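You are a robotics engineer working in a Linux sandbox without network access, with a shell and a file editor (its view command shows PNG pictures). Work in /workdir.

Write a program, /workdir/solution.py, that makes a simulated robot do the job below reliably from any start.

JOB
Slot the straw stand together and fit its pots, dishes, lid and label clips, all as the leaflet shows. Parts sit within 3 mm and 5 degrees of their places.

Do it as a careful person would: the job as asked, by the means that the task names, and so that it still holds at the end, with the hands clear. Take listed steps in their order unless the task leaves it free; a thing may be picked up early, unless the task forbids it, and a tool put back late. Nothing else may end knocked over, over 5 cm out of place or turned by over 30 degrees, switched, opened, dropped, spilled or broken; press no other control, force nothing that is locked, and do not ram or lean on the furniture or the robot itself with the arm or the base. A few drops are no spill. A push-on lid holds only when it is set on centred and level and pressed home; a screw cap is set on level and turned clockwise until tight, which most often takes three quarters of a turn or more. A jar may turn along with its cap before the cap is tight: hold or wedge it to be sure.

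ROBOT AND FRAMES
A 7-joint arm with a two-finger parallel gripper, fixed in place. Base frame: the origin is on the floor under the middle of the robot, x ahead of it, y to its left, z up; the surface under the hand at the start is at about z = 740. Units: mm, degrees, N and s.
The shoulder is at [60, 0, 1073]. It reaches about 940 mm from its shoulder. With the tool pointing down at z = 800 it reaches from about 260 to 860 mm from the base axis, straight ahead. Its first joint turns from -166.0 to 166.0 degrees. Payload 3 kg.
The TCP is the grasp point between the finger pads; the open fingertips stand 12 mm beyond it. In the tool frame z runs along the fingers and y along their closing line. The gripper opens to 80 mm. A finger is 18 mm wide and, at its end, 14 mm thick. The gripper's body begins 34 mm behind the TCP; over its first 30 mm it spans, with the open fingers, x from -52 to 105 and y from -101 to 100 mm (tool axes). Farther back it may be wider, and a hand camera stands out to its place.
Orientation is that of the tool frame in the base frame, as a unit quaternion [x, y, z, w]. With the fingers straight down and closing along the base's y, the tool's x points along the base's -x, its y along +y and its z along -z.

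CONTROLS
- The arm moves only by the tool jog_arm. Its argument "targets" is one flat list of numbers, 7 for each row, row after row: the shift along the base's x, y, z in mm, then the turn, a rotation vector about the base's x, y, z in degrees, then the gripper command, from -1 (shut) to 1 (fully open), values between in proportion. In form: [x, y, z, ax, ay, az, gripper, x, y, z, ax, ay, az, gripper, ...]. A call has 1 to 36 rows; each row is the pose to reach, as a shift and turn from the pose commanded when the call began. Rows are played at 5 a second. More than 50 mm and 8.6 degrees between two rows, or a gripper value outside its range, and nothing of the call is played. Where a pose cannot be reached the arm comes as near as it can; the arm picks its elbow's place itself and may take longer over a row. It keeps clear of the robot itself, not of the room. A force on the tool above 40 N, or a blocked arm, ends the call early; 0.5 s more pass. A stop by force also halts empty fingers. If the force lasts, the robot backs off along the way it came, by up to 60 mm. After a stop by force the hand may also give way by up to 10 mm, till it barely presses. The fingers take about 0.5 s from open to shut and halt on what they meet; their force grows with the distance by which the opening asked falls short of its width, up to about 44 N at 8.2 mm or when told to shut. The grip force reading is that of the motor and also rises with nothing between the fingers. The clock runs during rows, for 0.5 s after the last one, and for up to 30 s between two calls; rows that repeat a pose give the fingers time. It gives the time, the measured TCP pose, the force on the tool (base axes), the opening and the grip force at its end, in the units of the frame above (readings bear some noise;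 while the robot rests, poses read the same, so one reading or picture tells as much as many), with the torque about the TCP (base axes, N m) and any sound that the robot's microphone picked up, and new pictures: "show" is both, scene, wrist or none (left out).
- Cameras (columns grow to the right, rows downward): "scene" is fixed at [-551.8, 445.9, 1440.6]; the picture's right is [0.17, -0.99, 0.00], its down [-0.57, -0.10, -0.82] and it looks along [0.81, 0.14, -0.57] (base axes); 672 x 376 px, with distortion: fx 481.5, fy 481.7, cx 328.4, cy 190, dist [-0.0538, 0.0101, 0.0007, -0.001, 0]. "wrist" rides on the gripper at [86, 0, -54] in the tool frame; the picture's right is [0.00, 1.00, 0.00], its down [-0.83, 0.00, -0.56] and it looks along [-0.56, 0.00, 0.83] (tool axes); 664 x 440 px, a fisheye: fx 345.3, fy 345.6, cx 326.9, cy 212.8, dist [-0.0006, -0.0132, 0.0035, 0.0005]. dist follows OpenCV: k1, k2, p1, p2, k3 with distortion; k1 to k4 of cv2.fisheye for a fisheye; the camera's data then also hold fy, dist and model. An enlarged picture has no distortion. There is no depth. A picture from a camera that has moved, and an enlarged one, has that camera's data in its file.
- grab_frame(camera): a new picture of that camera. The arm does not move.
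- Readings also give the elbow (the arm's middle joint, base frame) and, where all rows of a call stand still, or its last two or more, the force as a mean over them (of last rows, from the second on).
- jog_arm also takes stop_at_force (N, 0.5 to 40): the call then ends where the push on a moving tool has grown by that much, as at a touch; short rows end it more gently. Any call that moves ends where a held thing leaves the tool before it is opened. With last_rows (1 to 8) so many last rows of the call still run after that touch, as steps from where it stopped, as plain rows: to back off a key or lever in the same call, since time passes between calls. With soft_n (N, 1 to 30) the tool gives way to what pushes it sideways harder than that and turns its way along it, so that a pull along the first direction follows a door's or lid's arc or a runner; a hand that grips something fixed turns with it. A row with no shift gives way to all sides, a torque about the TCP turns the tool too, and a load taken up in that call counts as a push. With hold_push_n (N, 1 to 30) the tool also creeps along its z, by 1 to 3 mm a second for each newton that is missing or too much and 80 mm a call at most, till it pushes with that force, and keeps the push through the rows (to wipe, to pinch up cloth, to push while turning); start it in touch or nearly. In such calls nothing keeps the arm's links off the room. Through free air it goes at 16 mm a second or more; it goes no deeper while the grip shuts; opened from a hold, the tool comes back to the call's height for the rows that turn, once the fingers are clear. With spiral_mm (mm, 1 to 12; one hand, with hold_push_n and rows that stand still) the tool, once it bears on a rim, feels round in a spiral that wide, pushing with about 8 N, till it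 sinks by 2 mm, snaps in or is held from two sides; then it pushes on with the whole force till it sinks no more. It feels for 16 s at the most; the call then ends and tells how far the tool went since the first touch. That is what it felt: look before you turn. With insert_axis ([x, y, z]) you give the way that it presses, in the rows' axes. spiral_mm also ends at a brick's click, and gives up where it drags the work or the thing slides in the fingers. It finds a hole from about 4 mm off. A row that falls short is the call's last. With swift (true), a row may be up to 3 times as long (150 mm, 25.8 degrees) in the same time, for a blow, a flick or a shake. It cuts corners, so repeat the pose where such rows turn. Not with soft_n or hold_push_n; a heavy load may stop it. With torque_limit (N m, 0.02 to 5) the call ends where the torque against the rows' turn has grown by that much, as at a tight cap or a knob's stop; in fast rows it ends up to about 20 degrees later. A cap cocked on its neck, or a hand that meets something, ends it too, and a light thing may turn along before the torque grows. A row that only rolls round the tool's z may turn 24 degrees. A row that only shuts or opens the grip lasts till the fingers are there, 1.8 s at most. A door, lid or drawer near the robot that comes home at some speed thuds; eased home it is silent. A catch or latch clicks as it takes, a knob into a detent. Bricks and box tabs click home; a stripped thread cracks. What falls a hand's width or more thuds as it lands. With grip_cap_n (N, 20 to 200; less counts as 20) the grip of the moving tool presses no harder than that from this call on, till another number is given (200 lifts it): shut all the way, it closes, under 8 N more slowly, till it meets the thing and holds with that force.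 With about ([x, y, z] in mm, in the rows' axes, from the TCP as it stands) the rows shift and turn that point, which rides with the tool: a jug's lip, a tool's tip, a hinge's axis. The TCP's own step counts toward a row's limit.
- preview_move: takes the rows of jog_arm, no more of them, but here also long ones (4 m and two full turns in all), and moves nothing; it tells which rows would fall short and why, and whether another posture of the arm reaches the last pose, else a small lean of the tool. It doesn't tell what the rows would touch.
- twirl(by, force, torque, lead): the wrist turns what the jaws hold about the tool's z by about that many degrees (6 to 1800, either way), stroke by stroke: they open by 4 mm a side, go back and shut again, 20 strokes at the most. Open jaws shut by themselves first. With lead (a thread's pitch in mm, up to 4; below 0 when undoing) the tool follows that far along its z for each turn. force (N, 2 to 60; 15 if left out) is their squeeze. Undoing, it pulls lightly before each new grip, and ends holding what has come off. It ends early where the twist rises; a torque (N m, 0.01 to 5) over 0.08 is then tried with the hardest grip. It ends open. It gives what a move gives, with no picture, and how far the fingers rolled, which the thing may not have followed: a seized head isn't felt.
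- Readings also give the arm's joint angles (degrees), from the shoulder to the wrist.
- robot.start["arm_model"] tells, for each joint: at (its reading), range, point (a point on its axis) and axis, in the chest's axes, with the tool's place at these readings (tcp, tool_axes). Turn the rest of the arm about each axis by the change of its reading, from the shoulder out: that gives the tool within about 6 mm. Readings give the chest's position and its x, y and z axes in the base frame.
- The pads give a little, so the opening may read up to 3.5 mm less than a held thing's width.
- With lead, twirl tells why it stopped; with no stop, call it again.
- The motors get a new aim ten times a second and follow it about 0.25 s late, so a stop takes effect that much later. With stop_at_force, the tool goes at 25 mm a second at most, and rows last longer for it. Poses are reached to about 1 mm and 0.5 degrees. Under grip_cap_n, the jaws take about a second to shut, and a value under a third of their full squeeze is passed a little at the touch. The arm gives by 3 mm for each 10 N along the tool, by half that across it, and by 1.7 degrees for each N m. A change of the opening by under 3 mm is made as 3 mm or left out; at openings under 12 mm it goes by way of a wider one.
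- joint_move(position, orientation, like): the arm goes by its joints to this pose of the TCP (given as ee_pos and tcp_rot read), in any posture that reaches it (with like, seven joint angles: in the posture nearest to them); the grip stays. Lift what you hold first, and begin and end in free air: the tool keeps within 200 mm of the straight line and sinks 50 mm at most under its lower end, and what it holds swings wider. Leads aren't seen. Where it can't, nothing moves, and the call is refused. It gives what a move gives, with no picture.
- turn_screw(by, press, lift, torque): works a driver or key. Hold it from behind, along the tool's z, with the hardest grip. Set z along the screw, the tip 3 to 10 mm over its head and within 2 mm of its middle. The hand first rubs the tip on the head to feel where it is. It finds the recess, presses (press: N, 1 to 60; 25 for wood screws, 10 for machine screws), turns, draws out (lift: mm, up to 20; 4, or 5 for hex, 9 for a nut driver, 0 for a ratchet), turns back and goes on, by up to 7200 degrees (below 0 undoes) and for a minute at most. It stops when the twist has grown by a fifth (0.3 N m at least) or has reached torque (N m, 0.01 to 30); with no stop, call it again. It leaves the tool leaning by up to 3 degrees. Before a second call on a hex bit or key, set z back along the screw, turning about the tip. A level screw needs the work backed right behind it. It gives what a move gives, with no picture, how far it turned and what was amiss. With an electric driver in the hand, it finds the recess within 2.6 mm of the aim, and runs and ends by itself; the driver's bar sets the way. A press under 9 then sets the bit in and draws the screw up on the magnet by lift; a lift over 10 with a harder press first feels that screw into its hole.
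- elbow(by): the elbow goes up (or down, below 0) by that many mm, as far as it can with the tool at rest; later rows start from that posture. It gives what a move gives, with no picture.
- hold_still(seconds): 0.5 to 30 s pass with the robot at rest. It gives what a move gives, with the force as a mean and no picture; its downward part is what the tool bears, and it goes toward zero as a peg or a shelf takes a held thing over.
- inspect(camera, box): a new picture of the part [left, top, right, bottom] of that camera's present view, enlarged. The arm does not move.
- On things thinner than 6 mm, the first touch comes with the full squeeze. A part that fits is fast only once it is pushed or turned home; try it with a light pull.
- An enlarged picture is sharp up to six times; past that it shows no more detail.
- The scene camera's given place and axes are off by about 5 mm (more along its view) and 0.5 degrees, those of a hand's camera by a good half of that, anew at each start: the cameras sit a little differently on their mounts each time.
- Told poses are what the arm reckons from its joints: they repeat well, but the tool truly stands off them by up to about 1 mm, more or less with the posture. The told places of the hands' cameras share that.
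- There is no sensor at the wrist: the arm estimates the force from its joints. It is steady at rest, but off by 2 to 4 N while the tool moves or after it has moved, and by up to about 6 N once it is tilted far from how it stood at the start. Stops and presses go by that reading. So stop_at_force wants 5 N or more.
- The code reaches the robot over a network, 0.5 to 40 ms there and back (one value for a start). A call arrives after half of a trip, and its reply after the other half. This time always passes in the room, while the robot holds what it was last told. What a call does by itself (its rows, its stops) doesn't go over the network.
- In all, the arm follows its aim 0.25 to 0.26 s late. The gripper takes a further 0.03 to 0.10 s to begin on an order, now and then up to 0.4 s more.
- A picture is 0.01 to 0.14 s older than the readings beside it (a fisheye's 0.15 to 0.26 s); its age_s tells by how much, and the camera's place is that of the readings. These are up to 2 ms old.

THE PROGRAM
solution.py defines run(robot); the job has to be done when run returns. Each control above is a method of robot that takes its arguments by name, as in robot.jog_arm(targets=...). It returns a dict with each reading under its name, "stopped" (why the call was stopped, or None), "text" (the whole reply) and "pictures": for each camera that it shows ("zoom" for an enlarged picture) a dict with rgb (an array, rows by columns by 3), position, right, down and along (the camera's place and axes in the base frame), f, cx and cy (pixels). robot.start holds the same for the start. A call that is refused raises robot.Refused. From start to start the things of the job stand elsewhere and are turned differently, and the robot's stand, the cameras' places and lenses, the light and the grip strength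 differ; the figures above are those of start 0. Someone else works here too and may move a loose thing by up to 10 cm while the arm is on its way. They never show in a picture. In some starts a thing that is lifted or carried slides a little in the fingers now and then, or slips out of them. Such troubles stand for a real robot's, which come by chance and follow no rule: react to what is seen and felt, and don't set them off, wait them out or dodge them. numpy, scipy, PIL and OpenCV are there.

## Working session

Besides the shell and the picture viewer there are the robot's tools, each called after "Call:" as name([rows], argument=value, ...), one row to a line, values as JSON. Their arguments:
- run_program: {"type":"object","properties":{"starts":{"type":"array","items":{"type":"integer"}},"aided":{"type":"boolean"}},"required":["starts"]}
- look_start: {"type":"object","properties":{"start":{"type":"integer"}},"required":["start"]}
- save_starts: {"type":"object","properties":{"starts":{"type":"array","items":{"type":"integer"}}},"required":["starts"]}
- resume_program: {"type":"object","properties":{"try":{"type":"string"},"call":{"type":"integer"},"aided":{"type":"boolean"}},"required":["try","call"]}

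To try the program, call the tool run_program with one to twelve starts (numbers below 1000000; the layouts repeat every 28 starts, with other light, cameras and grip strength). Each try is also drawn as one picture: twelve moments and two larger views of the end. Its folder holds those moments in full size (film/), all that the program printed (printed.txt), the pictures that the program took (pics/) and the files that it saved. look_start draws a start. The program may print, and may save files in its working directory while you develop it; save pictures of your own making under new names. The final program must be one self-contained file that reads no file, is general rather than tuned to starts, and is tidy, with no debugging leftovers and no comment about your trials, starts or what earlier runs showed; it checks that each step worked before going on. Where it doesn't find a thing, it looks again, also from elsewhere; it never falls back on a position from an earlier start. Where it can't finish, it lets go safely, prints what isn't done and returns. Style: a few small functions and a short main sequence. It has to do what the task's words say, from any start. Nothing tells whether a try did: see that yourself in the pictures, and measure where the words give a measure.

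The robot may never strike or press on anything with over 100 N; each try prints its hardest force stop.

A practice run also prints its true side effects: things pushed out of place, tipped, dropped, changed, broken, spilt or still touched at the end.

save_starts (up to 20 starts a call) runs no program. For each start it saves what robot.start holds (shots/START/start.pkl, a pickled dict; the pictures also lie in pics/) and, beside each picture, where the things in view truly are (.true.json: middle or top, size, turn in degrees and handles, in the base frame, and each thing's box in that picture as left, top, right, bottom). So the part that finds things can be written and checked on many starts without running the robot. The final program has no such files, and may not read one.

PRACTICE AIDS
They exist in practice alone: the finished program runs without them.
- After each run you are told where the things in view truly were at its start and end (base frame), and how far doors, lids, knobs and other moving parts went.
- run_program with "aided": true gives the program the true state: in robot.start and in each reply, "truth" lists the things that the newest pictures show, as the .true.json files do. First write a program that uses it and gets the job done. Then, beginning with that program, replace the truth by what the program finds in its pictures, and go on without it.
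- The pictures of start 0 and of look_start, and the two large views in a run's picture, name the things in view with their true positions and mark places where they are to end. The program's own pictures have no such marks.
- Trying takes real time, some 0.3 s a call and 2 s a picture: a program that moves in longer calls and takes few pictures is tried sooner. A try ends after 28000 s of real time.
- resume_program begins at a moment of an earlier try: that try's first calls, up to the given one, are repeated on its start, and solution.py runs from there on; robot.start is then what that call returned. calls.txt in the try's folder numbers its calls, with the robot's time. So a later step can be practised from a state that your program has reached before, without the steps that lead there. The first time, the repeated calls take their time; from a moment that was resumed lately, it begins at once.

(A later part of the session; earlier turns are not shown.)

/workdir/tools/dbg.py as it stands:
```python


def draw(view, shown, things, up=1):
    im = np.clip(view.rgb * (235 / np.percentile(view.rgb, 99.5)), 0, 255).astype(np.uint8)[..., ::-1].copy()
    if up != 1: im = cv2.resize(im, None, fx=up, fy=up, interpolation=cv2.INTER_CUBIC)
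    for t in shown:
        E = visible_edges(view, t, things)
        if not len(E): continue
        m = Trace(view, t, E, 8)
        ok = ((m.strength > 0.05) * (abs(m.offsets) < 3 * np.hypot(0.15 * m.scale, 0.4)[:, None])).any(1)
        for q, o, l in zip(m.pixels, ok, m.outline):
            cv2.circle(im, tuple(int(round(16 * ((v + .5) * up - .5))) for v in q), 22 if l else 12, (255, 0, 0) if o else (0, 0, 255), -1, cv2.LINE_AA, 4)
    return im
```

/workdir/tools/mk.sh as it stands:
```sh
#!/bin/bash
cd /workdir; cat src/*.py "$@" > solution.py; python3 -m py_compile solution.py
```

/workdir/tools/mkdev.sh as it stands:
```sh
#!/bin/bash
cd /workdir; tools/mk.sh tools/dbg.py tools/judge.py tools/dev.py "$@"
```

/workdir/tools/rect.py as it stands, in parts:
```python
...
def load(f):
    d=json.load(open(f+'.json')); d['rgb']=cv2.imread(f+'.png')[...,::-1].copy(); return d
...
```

```bash
cd /workdir && cat tools/mont.py; python3 - <<'E'
import cv2, numpy as np, glob
def mont(run,names,out,w=4,size=380):
    ims=[]
    for n in names:
        f=glob.glob(f'runs/{run}/pics/{n:03d}_*.png')[0]
        im=cv2.imread(f); s=size/max(im.shape[:2]); im=cv2.resize(im,None,fx=s,fy=s,interpolation=cv2.INTER_AREA)
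        t=np.zeros((size,size,3),np.uint8); t[:im.shape[0],:im.shape[1]]=im
        cv2.putText(t,str(n),(4,18),0,0.6,(0,0,255),2); ims.append(t)
    while len(ims)%w: ims.append(ims[0]*0)
    cv2.imwrite(out,np.vstack([np.hstack(ims[i:i+w]) for i in range(0,len(ims),w)]))
mont('032_start3115',[190,193,200,204,222,225,238,244,247,255,269,272,278,281,284,291],'/tmp/m1.png')
E
ls runs/032_start3022/pics | grep png | tr '\n' ' '
```

```text
import sys, cv2, numpy as np
def mont(files, cols, out, scale=1):
    ims=[cv2.imread(f) if isinstance(f,str) else f for f in files]
    h=max(i.shape[0] for i in ims); w=max(i.shape[1] for i in ims)
    rows=(len(ims)+cols-1)//cols
    M=np.zeros((rows*h,cols*w,3),np.uint8)
    for k,i in enumerate(ims):
        M[k//cols*h:k//cols*h+i.shape[0],k%cols*w:k%cols*w+i.shape[1]]=i
    if scale!=1: M=cv2.resize(M,None,fx=scale,fy=scale,interpolation=cv2.INTER_AREA if scale<1 else cv2.INTER_CUBIC)
    cv2.imwrite(out,M)
if __name__=='__main__':
    mont(sys.argv[3:],int(sys.argv[2]),sys.argv[1])
000_scene.png 000_wrist.png 005_wrist.png 009_wrist.png 012_wrist.png 016_wrist.png 019_wrist.png 023_wrist.png 026_wrist.png 031_zoom.png 035_zoom.png 040_zoom.png 045_zoom.png 050_zoom.png 057_wrist.png 060_zoom.png 070_zoom.png 073_zoom.png 084_zoom.png 089_wrist.png 092_zoom.png 101_zoom.png 105_zoom.png 113_zoom.png 117_wrist.png 121_zoom.png 130_zoom.png 133_zoom.png 141_zoom.png 145_wrist.png 148_zoom.png 156_zoom.png 159_zoom.png 168_zoom.png 171_wrist.png 175_zoom.png 182_zoom.png 186_zoom.png 192_zoom.png 195_zoom.png 204_zoom.png 208_zoom.png 212_wrist.png 215_wrist.png 218_wrist.png 222_wrist.png 225_zoom.png 229_zoom.png 232_zoom.png 235_zoom.png 239_wrist.png 243_zoom.png 250_zoom.png 253_zoom.png 261_zoom.png 264_wrist.png 267_zoom.png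 275_zoom.png 278_zoom.png 285_zoom.png 290_wrist.png 293_zoom.png 299_wrist.png 302_wrist.png 305_wrist.png 308_wrist.png 312_zoom.png 315_zoom.png 318_zoom.png 321_zoom.png 325_wrist.png 328_wrist.png 332_wrist.png 335_wrist.png 339_wrist.png 342_wrist.png 345_wrist.png 348_wrist.png 351_wrist.png 355_wrist.png 358_wrist.png 363_zoom.png 366_zoom.png 369_zoom.png 372_zoom.png 376_wrist.png 379_wrist.png 382_wrist.png 386_wrist.png 389_zoom.png 392_zoom.png 395_zoom.png 398_zoom.png 403_wrist.png 406_wrist.png 409_wrist.png 412_wrist.png 416_wrist.png 419_wrist.png 422_wrist.png 425_wrist.png 428_wrist.png 432_wrist.png 435_wrist.png 438_zoom.png 442_zoom.png 445_zoom.png 448_zoom.png 452_wrist.png 455_wrist.png 458_wrist.png 461_wrist.png 465_zoom.png 468_zoom.png 471_zoom.png 474_zoom.png 478_wrist.png 481_wrist.png 484_wrist.png 487_wrist.png 491_wrist.png 495_wrist.png 498_wrist.png 501_wrist.png 504_wrist.png 507_wrist.png 510_wrist.png 515_zoom.png 518_zoom.png 521_zoom.png 524_zoom.png 
```

```bash
cd /workdir && tools/mkdev.sh && wc -l solution.py
```

```text
1758 solution.py
```

View /tmp/m1.png

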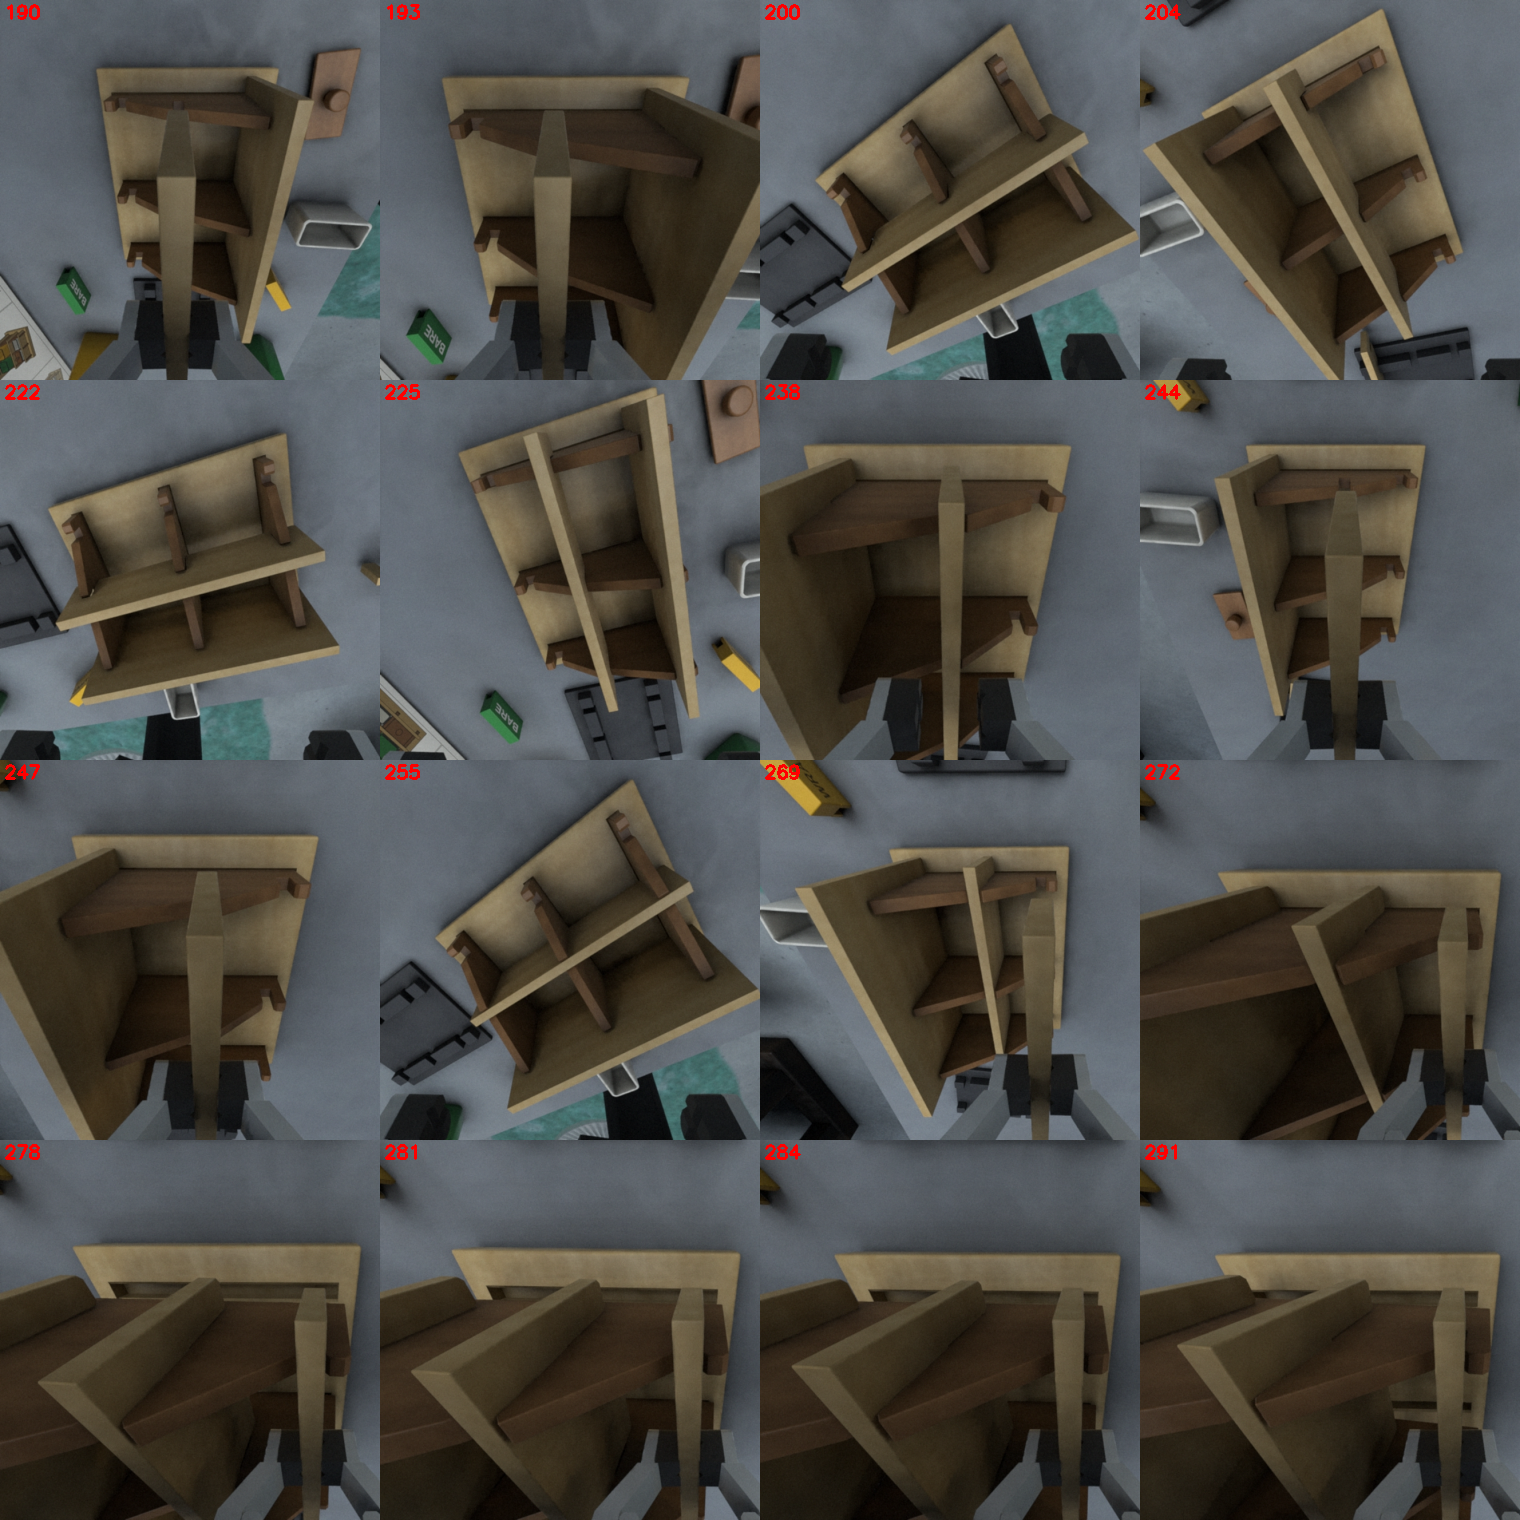

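Call:
run_program(starts=[3022,3115], aided=true)

```text
start 3022: the program ran to its end; ended at 702 s after 365 calls; force stops 0; side effects: none; picture: runs/033_start3022/film.png
truly, at the start (base frame, mm): stand base middle [568.0, 520.0, 749.0], turned -130.0 degrees; cross panel middle [422.0, 715.0, 798.0], turned -41.0 degrees; low slotted board middle [730.0, 283.0, 766.0], turned -70.0 degrees; cross panel middle [461.0, 681.0, 798.0], turned -41.0 degrees; medium slotted board middle [779.0, 300.0, 781.0], turned -70.0 degrees; cross panel middle [500.0, 647.0, 798.0], turned -41.0 degrees; tall slotted board middle [827.0, 318.0, 808.0], turned -70.0 degrees; green straw pot middle [224.0, 652.0, 790.0], turned -49.0 degrees; sugar dish middle [480.0, 329.0, 763.0], turned 7.0 degrees; green label clip middle [242.0, 491.0, 757.0], turned 112.0 degrees; yellow straw pot middle [146.0, 601.0, 790.0], turned -5.0 degrees; sugar dish middle [659.0, 182.0, 763.0], turned -64.0 degrees; yellow label clip middle [371.0, 546.0, 757.0], turned -77.0 degrees; dish lid middle [343.0, 427.0, 754.0], turned -66.0 degrees; panel rest middle [461.0, 681.0, 751.0], turned 49.0 degrees
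truly, at the end (base frame, mm): stand base middle [537.0, 495.0, 749.0], turned -130.0 degrees; cross panel middle [537.0, 495.0, 798.0], turned -130.0 degrees; low slotted board middle [496.0, 530.0, 776.0], turned 50.0 degrees; cross panel middle [592.0, 559.0, 798.0], turned -130.0 degrees; medium slotted board middle [531.0, 500.0, 791.0], turned 50.0 degrees; cross panel middle [483.0, 431.0, 798.0], turned -130.0 degrees; tall slotted board middle [579.0, 460.0, 818.0], turned -131.0 degrees; green straw pot middle [582.0, 512.0, 808.0], turned 50.0 degrees; sugar dish middle [486.0, 483.0, 781.0], turned -130.0 degrees; green label clip middle [606.0, 492.0, 883.0], turned -131.0 degrees; yellow straw pot middle [527.0, 448.0, 808.0], turned -130.0 degrees; sugar dish middle [541.0, 547.0, 781.0], turned 50.0 degrees; yellow label clip middle [551.0, 428.0, 883.0], turned -130.0 degrees; dish lid middle [541.0, 547.0, 811.0], turned -130.0 degrees; board rest middle [777.0, 299.0, 751.0], turned -70.0 degrees; panel rest middle [461.0, 682.0, 751.0], turned 49.0 degrees

start 3115: the program ran to its end; ended at 661 s after 360 calls; force stops 0; side effects: none; picture: runs/033_start3115/film.png
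truly, at the start (base frame, mm): stand base middle [597.0, 344.0, 749.0], turned 139.0 degrees; cross panel middle [389.0, 538.0, 798.0], turned -42.0 degrees; low slotted board middle [744.0, 97.0, 766.0], turned -52.0 degrees; cross panel middle [427.0, 503.0, 798.0], turned -42.0 degrees; medium slotted board middle [785.0, 129.0, 781.0], turned -52.0 degrees; cross panel middle [465.0, 468.0, 798.0], turned -42.0 degrees; tall slotted board middle [825.0, 161.0, 808.0], turned -52.0 degrees; green straw pot middle [266.0, 471.0, 790.0], turned -87.0 degrees; sugar dish middle [451.0, 253.0, 763.0], turned -137.0 degrees; green label clip middle [574.0, 568.0, 757.0], turned -29.0 degrees; yellow straw pot middle [453.0, 654.0, 790.0], turned -139.0 degrees; sugar dish middle [845.0, 428.0, 763.0], turned -34.0 degrees; yellow label clip middle [387.0, 352.0, 757.0], turned -11.0 degrees; dish lid middle [568.0, 186.0, 754.0], turned 144.0 degrees; board rest middle [785.0, 129.0, 751.0], turned -52.0 degrees
truly, at the end (base frame, mm): stand base middle [595.0, 341.0, 749.0], turned 138.0 degrees; cross panel middle [595.0, 341.0, 798.0], turned -42.0 degrees; low slotted board middle [559.0, 301.0, 776.0], turned 138.0 degrees; cross panel middle [532.0, 397.0, 798.0], turned -42.0 degrees; medium slotted board middle [589.0, 335.0, 791.0], turned 138.0 degrees; cross panel middle [658.0, 286.0, 798.0], turned -42.0 degrees; tall slotted board middle [630.0, 382.0, 818.0], turned -42.0 degrees; green straw pot middle [577.0, 387.0, 808.0], turned 138.0 degrees; sugar dish middle [543.0, 345.0, 781.0], turned 139.0 degrees; green label clip middle [600.0, 410.0, 883.0], turned 139.0 degrees; yellow straw pot middle [640.0, 330.0, 808.0], turned 138.0 degrees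; sugar dish middle [605.0, 289.0, 781.0], turned -42.0 degrees; yellow label clip middle [662.0, 355.0, 883.0], turned 139.0 degrees; dish lid middle [544.0, 346.0, 811.0], turned 139.0 degrees; panel rest middle [427.0, 502.0, 751.0], turned 48.0 degrees; board rest middle [784.0, 129.0, 751.0], turned -52.0 degrees
```

```bash
cd /workdir && for s in 3022 3115; do echo == $s; grep -v "refresh \|pose \|^ *$" runs/033_start$s/printed.txt | cut -c1-170 | head -90; done
```

```text
== 3022
     search board rest [0.73] [783.  22. 740.] -127
     search panel rest [0.57] [794.  59. 740.] -8
     search base [0.98] [731.  45. 740.] -7
   10 calibrated base 0.96 [-2.4   0.44 -2.04 -0.2  -0.21 -0.08] t=82
     search panel rest [0.56] [792.  60. 740.] -8
     search board rest [0.74] [781.  23. 740.] -127
     search green pot [0.83] [674.  76. 740.] -104
     search yellow pot [0.8] [608.  82. 740.] -63
     search lid [0.77] [513.  56. 740.] -123
     search green clip [0.76] [524.  70. 740.] 55
     search yellow clip [0.78] [630.  60. 740.] -134
     search leaflet [0.69] [1033.   64.  740.] -5
     search dish [0.93] [627.  17. 740.] -120
     search dish [0.91] [534.  38. 740.] -231
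     arrange 0 104.4
     arrange 0 104.0
     arrange 20.0 64.8
     arrange 20.0 64.8
     arrange 23.0 67.8
     arrange 23.0 67.8
     arrange 23.0 76.1
     arrange 23.0 83.1
     == panel fit 1.2 8  [18.  0. 66.] 0 [820.  63. 814. 166.  -0.  10.] [729.  44. 814.  96.   0.  10.]
   TRUTH leaflet  off [23.  1.  0.] at [532.0, 945.0, 873.0] yaw -38.0 tilt 0 believed 0 pic 14
   14 measured panel 1.00 [-0.39 -0.35  0.03  0.    0.    0.01] t=128
       gripped [-0.4  0.1  0.5 -0.   0.3  0.1] F [-0.8, 0.2, -0.3] gap 8.1 j [56, 68, 14, 53, -20, 52, -158] 
   15 in hand panel 1.00 [-0.26  0.28  0.41 -0.18  0.05  0.26] t=141
   15 stand base 1.00 [ 0.89  0.85  0.   -0.08] t=141
   16 in hand panel 1.00 [-0.05  0.06  0.2  -0.04  0.04 -0.03] t=144
   16 stand base 1.00 [ 0.17 -0.24  0.19 -0.06] t=144
       lowered [-1.47  1.6  -0.63 -0.03 -0.25  0.05] F [-1.4, -1.7, 7.0] gap 8.1 j [47, 50, -1, 81, -13, 49, -85] 
       drawn in [-29.4 -30.2  -0.    0.4  -0.   -0.1] F [2.9, 4.3, 3.5] gap 8.1 j [47, 43, -1, 94, -14, 42, -83] 
   17 stand base 0.98 [ 0.09  1.96 -0.23  0.28] t=164
   17 checked panel 0.98 [-0.05 -0.3  -0.48 -0.24  0.1   0.12] t=164
     == panel fit 0.7 8  [18.  0. 66.] 0 [809.  59. 814. 170.  -0.  10.] [772.  45. 814.  95.   0.  10.]
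   19 measured panel 1.00 [-0.5  -0.27  0.07  0.    0.01  0.07] t=178
       gripped [ 0.5  0.   0.2 -0.3  0.2 -0.1] F [-0.6, -0.9, 0.4] gap 7.5 j [50, 64, 16, 60, -21, 48, -161] 
   20 in hand panel 1.00 [-0.42 -0.12  0.23 -0.01 -0.02 -0.25] t=191
   20 stand base 0.99 [0.17 0.72 0.3  0.23] t=191
   21 in hand panel 0.96 [-0.39 -0.19 -0.23  0.08 -0.21  0.03] t=194
   21 stand base 0.99 [-0.14 -0.16  0.05  0.04] t=194
       lowered [-1.79  1.   -0.25  0.31 -0.18  0.21] F [-1.9, -1.7, 2.3] gap 8.1 j [45, 60, 3, 63, -16, 57, -84] stopped in row 20:
   22 stand base 0.99 [-0.28  0.37 -0.14  0.03] t=211
   22 checked panel 0.97 [-0.14 -0.22 -0.6  -0.2   0.13  0.08] t=211
     == panel fit 0.3 8  [18.  0. 66.] 0 [801.  56. 814. 173.  -0.   5.] [605.  44. 814.  97.   0.   5.]
   24 measured panel 1.00 [-0.21 -0.67  0.06  0.    0.    0.16] t=225
       gripped [ 0.6 -0.7  0.2  0.2 -0.2  0.3] F [-0.2, 0.5, 0.9] gap 8.1 j [45, 67, 20, 54, -22, 57, -165] 
   25 in hand panel 0.97 [-1.31 -0.2  -0.15 -0.02 -0.35 -0.36] t=237
   25 stand base 0.98 [ 0.58 -0.71 -0.33  0.48] t=237
   26 in hand panel 0.93 [ 0.52 -0.    0.47 -0.05  0.37 -0.  ] t=240
   26 stand base 0.97 [ 0.35  0.7   0.11 -0.1 ] t=240
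       lowered [-1.69  2.52 12.45 -2.64 -2.99 -0.07] F [0.1, 0.9, -0.5] gap 8.1 j [40, 31, 6, 114, -20, 36, -79] stopped in row 10:
   27 in hand panel 0.93 [-2.29 -0.8  -0.77  0.05 -1.83  0.56] t=245
   27 stand base 0.96 [-0.3  -0.08  0.05 -0.12] t=245
   28 in hand panel 0.95 [-0.26  0.   -0.09 -0.04 -0.1   0.02] t=248
   28 stand base 0.96 [-0.1   0.01  0.26 -0.01] t=248
       lowered [-1.87  1.54 -0.28  0.19 -0.3  -0.18] F [-2.0, 0.4, -0.2] gap 8.1 j [38, 32, 7, 115, -19, 34, -80] stopped in row 20:
   29 stand base 0.90 [-0.45  0.74 -0.48 -0.37] t=262
   29 checked panel 0.98 [-0.02 -0.12 -0.3  -0.25  0.02  0.12] t=262
     == tall board fit 14.6 8 tip [ 40. -10.  93.] 0 [821.  20. 841.  90.  -6.   0.] [652.  42. 851.   8.  -6.  -0.]
   31 measured tall board 0.99 [-0.81 -0.37 -0.16  0.02 -0.   -0.04] t=273
       gripped [ 1.  -0.6 -0.9  0.1 -0.6  0.1] F [3.6, 0.1, 4.1] gap 8.1 j [20, 70, 0, 42, 0, 63, -90] 
   32 in hand tall board 1.00 [-0.26  0.83 -0.51 -0.43  0.18  0.4 ] t=284
   32 stand base 0.93 [ 0.73 -1.63  0.36 -0.  ] t=284
   33 in hand tall board 1.00 [ 0.11  0.35 -0.18 -0.13  0.1  -0.07] t=287
   33 stand base 0.88 [-0.03  0.01 -0.03 -0.03] t=287
       lowered [ 0.41 -0.04 -0.35 -0.2  -0.22  0.33] F [0.0, -2.3, 3.7] gap 8.1 j [44, 34, -3, 104, 2, 42, -10] stopped in row 10:
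   34 stand base 0.96 [-0.37 -0.12 -0.3   0.09] t=302
   34 checked tall board 0.99 [ 0.24  0.65 -0.98  0.09  0.08  0.34] t=302
     == medium board fit 10.0 8  [40.  0. 63.] 26 [777.  20. 811.  90.  -0.   0.] [727.  47. 821. 183.  -0.   0.]
   36 measured medium board 1.00 [-0.55 -0.37  0.06  0.   -0.    0.04] t=314
       gripped [-0.3  0.1  0.1  0.  -0.   0.1] F [-1.1, -1.4, 3.0] gap 7.5 j [22, 62, -3, 60, 3, 58, -91] 
   37 in hand medium board 0.97 [-0.65 -0.45 -0.36 -0.   -0.11  0.16] t=327
   37 stand base 0.89 [-0.12 -0.18  0.13  0.17] t=327
   38 in hand medium board 1.00 [ 0.84 -0.15 -0.07  0.03  0.15  0.1 ] t=330
   38 stand base 0.87 [ 0.08  0.31  0.22 -0.16] t=330
       lowered [-0.51 -0.51 25.46 -0.38  0.11 -0.02] F [0.0, -0.6, 1.2] gap 7.5 j [34, 49, 17, 81, -16, 53, -175] 
   39 stand base 0.94 [ 0.28 -0.31 -0.26  0.03] t=348
   39 checked medium board 0.96 [ 0.2   0.05 -0.71 -0.07  0.27  0.18] t=348
     == low board fit 5.8 8  [40.  0. 36.] 0 [725.  20. 784.  90.  -0.   0.] [726.  50. 794. 179.   0.   0.]
   41 measured low board 1.00 [-0.35 -0.93  0.06  0.   -0.    0.06] t=358
       gripped [ 0.  -0.1 -0.4  0.1  0.2 -0. ] F [0.0, -0.1, 0.7] gap 6.9 j [23, 53, -5, 81, 5, 46, -93] 
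   42 in hand low board 0.99 [-0.7  -0.06 -0.39  0.04 -0.35  0.  ] t=371
   42 stand base 0.90 [-0.05 -0.08 -0.02  0.15] t=371
   43 in hand low board 1.00 [ 0.77 -0.1  -0.08 -0.02  0.14  0.07] t=375
   43 stand base 0.94 [-0.24  0.21  0.36 -0.15] t=375
       lowered [ 0.45  0.45  0.45 -0.15 -0.   -0.13] F [0.1, -1.9, 1.8] gap 6.9 j [38, 54, 16, 80, -17, 48, -170] stopped in row 19:
   44 stand base 0.88 [ 0.16 -0.15 -0.6  -0.15] t=393
   44 checked low board 0.81 [-0.3   0.23  0.28  1.07 -0.08 -0.04] t=393
     == green pot fit 0.7 40  [ 0.  0. 99.] 0 [672.  76. 839. -35.  -0.  -0.] [731.  44. 856.  95.  -0.   0.]
== 3115
     search board rest [0.66] [738.  10. 740.] -90
     search panel rest [0.57] [623.  54. 740.] 9
     search base [0.98] [639.  33. 740.] -80
   10 calibrated base 0.92 [-1.58 -0.05  0.92 -0.09 -0.03 -0.  ] t=73
     search panel rest [0.57] [623.  54. 740.] 9
     search board rest [0.66] [737.  10. 740.] -90
     search green pot [0.86] [515.  66. 740.] -125
     search yellow pot [0.66] [765.  59. 740.] 4
     search lid [0.77] [541.  20. 740.] 105
     search green clip [0.77] [767.  48. 740.] 112
     search yellow clip [0.52] [481.  47. 740.] 130
     search leaflet [0.67] [932.  53. 740.] 18
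     search dish [0.7] [465.  33. 740.] -175
     search dish [0.7] [896.  29. 740.] -74
     arrange 0 47.9
     arrange 0 57.6
     == dish stopover 1.0 20.7 3  [-36.  -4.  50.] 0 [876.  31. 790.  25.   0. -40.] [573.  81. 790. 159.  -0. -40.]
   TRUTH leaflet  off [24.  0.  0.] at [629.0, 770.0, 873.0] yaw -33.0 tilt 0 believed 0 pic 14
   14 measured dish 1.00 [ 0.9   0.61  0.1   0.   -0.   -0.33] t=115
       gripped [ 0.5 -0.7  0.3 -0.1  0.3  0.1] F [0.6, -0.1, 0.2] gap 2.6 j [23, 78, 14, 48, 20, 21, -50] 
   15 in hand dish 0.99 [-0.56  1.53  0.51 -0.58 -1.8   1.54] t=132
   16 in hand dish 1.00 [ 0.    0.03  0.03 -0.05  0.01 -0.02] t=134
       set down [ 0.12  1.35  0.3  -0.19  0.27  0.16] F [-2.4, 0.8, -0.4] gap 2.3 j [49, 57, 36, 85, -16, 84, -153] stopped in row 10:
     == panel fit 3.0 8  [12.  0. 66.] 0 [642.  58. 814. -11.  -0.   0.] [650.  33. 814.  16.   0.  -0.]
   18 measured panel 0.99 [0.17 0.32 0.03 0.   0.   0.15] t=152
       gripped [-0.2  0.3  0.1 -0.2  0.3  0.1] F [0.4, -0.6, -0.8] gap 8.1 j [54, 37, 4, 106, -4, 37, 14] 
   19 in hand panel 1.00 [-0.05 -0.36  0.07 -0.15  0.01 -0.13] t=162
   19 stand base 1.00 [-0.85  1.58 -0.06  0.25] t=162
   20 in hand panel 1.00 [ 0.16 -0.11 -0.02  0.04  0.06  0.07] t=165
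   20 stand base 1.00 [ 0.26 -0.39  0.27  0.01] t=165
       lowered [-1.08 -1.23 -0.6   0.04  0.2   0.18] F [0.2, -0.4, 0.9] gap 8.1 j [34, 38, -1, 105, 1, 37, -16] stopped in row 19:
   21 stand base 0.88 [-1.49 -1.43 -0.    0.04] t=176
   21 checked panel 0.99 [ 0.06  0.3  -0.61 -0.17  0.3   0.24] t=176
     == panel fit 0.3 8  [18.  0. 66.] 0 [641.  54. 814. 174.   0.   5.] [636.  40. 814. 188.  -0.   5.]
   23 measured panel 1.00 [-0.37 -0.63  0.05  0.    0.    0.1 ] t=185
       gripped [ 0.3 -0.1  0.2  0.3 -0.   0.3] F [0.3, 0.6, -0.7] gap 7.8 j [31, 38, 24, 109, -28, 33, -155] 
   24 in hand panel 0.99 [-1.52  0.13 -0.45 -0.24 -0.53 -0.21] t=194
   24 stand base 0.98 [-0.44 -0.02 -0.11  0.02] t=194
   25 in hand panel 0.98 [ 0.95  0.04  0.9  -0.11  0.67  0.07] t=197
   25 stand base 0.83 [-0.01 -0.32 -0.   -0.03] t=197
   26 in hand panel 0.92 [-0.2  -0.21  0.11  0.09 -0.01  0.06] t=199
   26 stand base 0.82 [ 0.01  0.28  0.01 -0.09] t=199
       lowered [-1.89 -1.44 -0.5   0.06 -0.02  0.29] F [0.4, -0.5, 0.0] gap 8.1 j [18, 37, 23, 111, -24, 31, -173] stopped in row 20:
   27 stand base 0.94 [-1.23 -0.31 -0.22  0.21] t=213
   27 checked panel 0.96 [ 0.02 -0.27 -0.24 -0.2   0.29  0.24] t=213
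     == panel fit 3.3 8  [12.  0. 66.] 0 [630.  49. 814.  -1.  -0.  -5.] [675.  26. 814.  23.   0.  -5.]
   29 measured panel 1.00 [ 0.78 -0.23  0.04  0.    0.   -0.11] t=219
       gripped [ 0.2 -0.2 -0.1  0.1 -0.3  0.3] F [0.5, -0.7, 0.5] gap 8.1 j [46, 34, 3, 112, -4, 28, 4] 
   30 in hand panel 0.97 [ 0.01  0.21  0.38 -0.16  0.08  0.23] t=229
   30 stand base 0.96 [0.11 0.53 0.45 0.24] t=229
   31 in hand panel 0.96 [ 0.27 -0.01  0.05 -0.    0.22  0.01] t=232
   31 stand base 0.93 [0.14 0.28 0.08 0.16] t=232
       lowered [-0.82 -1.77 -1.15 -0.29 -0.13 -0.01] F [0.2, 0.0, 1.3] gap 8.1 j [28, 40, -3, 102, 6, 34, -28] stopped in row 19:
   32 stand base 0.94 [-0.55 -0.88 -0.22 -0.49] t=244
   32 checked panel 0.97 [ 0.38 -0.25 -0.2  -0.16  0.31  0.26] t=244
     == tall board fit 0.0 8  [-40.   0.  94.] 0 [764.  15. 842. -66.   0.   0.] [677.  37. 852. -78.   0.   0.]
   34 measured tall board 1.00 [ 1.02  0.2   0.   -0.    0.    0.03] t=254
       gripped [ 0.2  0.2 -0.9 -0.1  0.   0.3] F [0.0, -0.1, -0.1] gap 8.1 j [24, 57, -15, 66, 15, 59, 60] 
   35 in hand tall board 1.00 [-0.27  0.24 -0.   -0.25  0.28 -0.13] t=265
   35 stand base 0.87 [ 0.44 -0.09 -0.16 -0.03] t=265
   36 in hand tall board 1.00 [ 0.13 -0.13  0.13  0.    0.1   0.07] t=267
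   36 stand base 0.86 [-0.1   0.22  0.08 -0.02] t=267
       lowered [-0.28  1.14 38.42 -0.31 -0.44 -0.15] F [0.7, 0.3, -2.2] gap 8.1 j [47, 35, -11, 97, 7, 49, 75] stopped in row 19:
       pressed [ 0.11 -0.76 -0.27  0.19  0.23  0.07] F [0.5, 0.7, 0.6] gap 8.1 j [46, 38, -10, 97, 8, 46, 74] stopped in row 7: 
   37 stand base 0.97 [-0.47 -0.81 -0.13 -0.12] t=289
   37 checked tall board 0.94 [-0.4   0.02 -0.93 -0.21  0.21 -0.03] t=289
     == medium board fit 10.0 8  [40.  0. 63.] 26 [756.   7. 811. 121.  -0.   0.] [616.  36. 821. -77.   0.   0.]
   39 measured medium board 1.00 [-0.39 -0.02  0.06 -0.   -0.    0.04] t=298
       gripped [-0.1  0.4 -0.2 -0.   0.2 -0. ] F [0.6, 0.3, -0.8] gap 7.8 j [5, 56, 3, 70, -3, 53, -120] 
   40 in hand medium board 0.99 [-0.96  0.05  0.06 -0.16  0.19 -0.06] t=312
   40 stand base 0.92 [ 0.05  0.13 -0.47 -0.05] t=312
   41 in hand medium board 1.00 [ 1.23 -0.11  0.19  0.1   0.34 -0.  ] t=315
   41 stand base 0.89 [0.24 0.27 0.37 0.08] t=315
       lowered [-0.8  -0.26 26.21  0.12 -0.19  0.01] F [1.0, 0.7, -0.7] gap 7.8 j [45, 30, -9, 113, 7, 38, 73] 
   42 stand base 0.84 [-0.45 -0.1  -0.01 -0.02] t=328
   42 checked medium board 0.98 [-0.4  -0.09  0.16  0.06  0.19 -0.02] t=328
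     == low board fit 5.8 8  [40.  0. 36.] 0 [712.   5. 784. 123.  -0.   0.] [572.  35. 794. -76.   0.   0.]
   44 measured low board 1.00 [-0.38 -0.29  0.06  0.   -0.    0.09] t=335
       gripped [ 0.1 -0.4 -0.   0.1  0.1  0.3] F [0.9, -0.3, 0.0] gap 7.2 j [4, 51, 1, 85, -2, 44, -122] 
   45 in hand low board 1.00 [-0.9  -0.56  0.31 -0.5   0.25  0.28] t=349
   45 stand base 0.89 [ 0.39 -0.06 -0.22 -0.03] t=349
   46 in hand low board 1.00 [ 0.82  0.1  -0.47 -0.26 -0.01  0.03] t=352
   46 stand base 0.91 [ 0.02 -0.28  0.37  0.01] t=352
       lowered [ 0.73  0.45 16.11  0.15 -0.17 -0.29] F [0.7, -0.7, -0.2] gap 7.5 j [46, 29, -10, 122, 9, 30, 70] stopped in row 12:
       pressed [-0.28  0.05  0.51  0.07 -0.38  0.22] F [1.5, 0.1, 0.1] gap 7.5 j [45, 31, -10, 121, 9, 28, 70] stopped in row 21:
   47 stand base 0.90 [-0.39  0.45 -0.14  0.05] t=369
   47 checked low board 0.97 [-0.43 -0.03 -0.06  0.2   0.24  0.18] t=369
     == green pot fit 0.7 40  [ 0.  0. 99.] 0 [515.  67. 839. 117.  -0.  -0.] [646.  37. 857.  12.   0.  -0.]
   49 measured green pot 0.99 [ 0.14 -0.59  0.01 -0.   -0.01  0.07] t=376
       gripped [-0.3 -0.8  0.1 -0.1 -0.1 -0.1] F [1.2, -0.2, -0.7] gap 40.9 j [46, 19, 19, 134, -13, 28, -108] 
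```

```bash
cd /workdir && cat tools/load.py | head -30; cat runs/032_start3115/pics/272_zoom.json; echo; cat runs/032_start3115/pics/000_wrist.json; echo; python3 - <<'E'
import pickle
s=pickle.load(open('/workdir/shots/7/start.pkl','rb'))
print({k:(v if k not in('pictures','arm_model','text') else '...') for k,v in s.items()})
print({k:(v if k!='rgb' else v.shape) for k,v in s['pictures']['wrist'].items()})
E
```

```text
import glob, sys, pickle, time
sys.path.insert(0, '/workdir/tools')
from mont import mont
for _f in sorted(glob.glob('/workdir/src/*.py')) + ['/workdir/tools/dbg.py']:
    exec(compile(open(_f).read(), _f, 'exec'))
np.set_printoptions(precision=2, suppress=True, linewidth=200)
def log(*w): print('    ', *w)
def note(tag, share, change, view, shown, bench): print('  ', tag, shown[0].name, round(share, 2), np.round(change, 2))
{"position": [536.5, 465.6, 889.2], "right": [0.67, 0.7421, -0.0174], "down": [0.6152, -0.542, 0.5724], "along": [0.4154, -0.3943, -0.8198], "f": 378.0, "cx": 550.1, "cy": 395.0, "age_s": 0.191}
{"position": [413.4, 59.4, 1116.6], "right": [-0.001, 1.0, 0.0009], "down": [0.8275, 0.0003, 0.5615], "along": [0.5615, 0.0013, -0.8275], "f": 345.3, "cx": 326.9, "cy": 212.8, "fy": 345.6, "dist": [-0.0006, -0.0132, 0.0035, 0.0005], "model": "fisheye", "age_s": 0.209}
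{'stopped': None, 'text': '...', 'time_s': 0.0, 'ee_pos': [430.5, 223.9, 1041.1], 'tcp_rot': [0.0, 1.0, 0.0, 0.0], 'contact_force': [0.0, 0.0, 0.0], 'moment': [0.0, 0.0, 0.0], 'finger_gap': 80.1, 'grip_force': 0.0, 'joint angles': [29.6, -17.7, 1.5, 142.5, 0.6, 55.2, 30.7], 'elbow': [43.0, -7.1, 1398.9], 'chest position': [0.1, -0.0, 1072.9], 'chest axes': [[1.0, -0.0002, 0.0], [0.0002, 1.0, 0.0], [0.0, 0.0, 1.0]], 'pictures': '...', 'arm_model': '...'}
{'position': array([ 344. ,  224.5, 1095. ]), 'right': array([-7.e-04,  1.e+00, -1.e-04]), 'down': array([8.262e-01, 6.000e-04, 5.634e-01]), 'along': array([ 5.634e-01,  3.000e-04, -8.263e-01]), 'f': 345.3, 'cx': 326.9, 'cy': 212.8, 'fy': 345.6, 'dist': array([-0.0006, -0.0132,  0.0035,  0.0005]), 'model': 'fisheye', 'age_s': 0.222, 'rgb': (440, 664, 3)}
```

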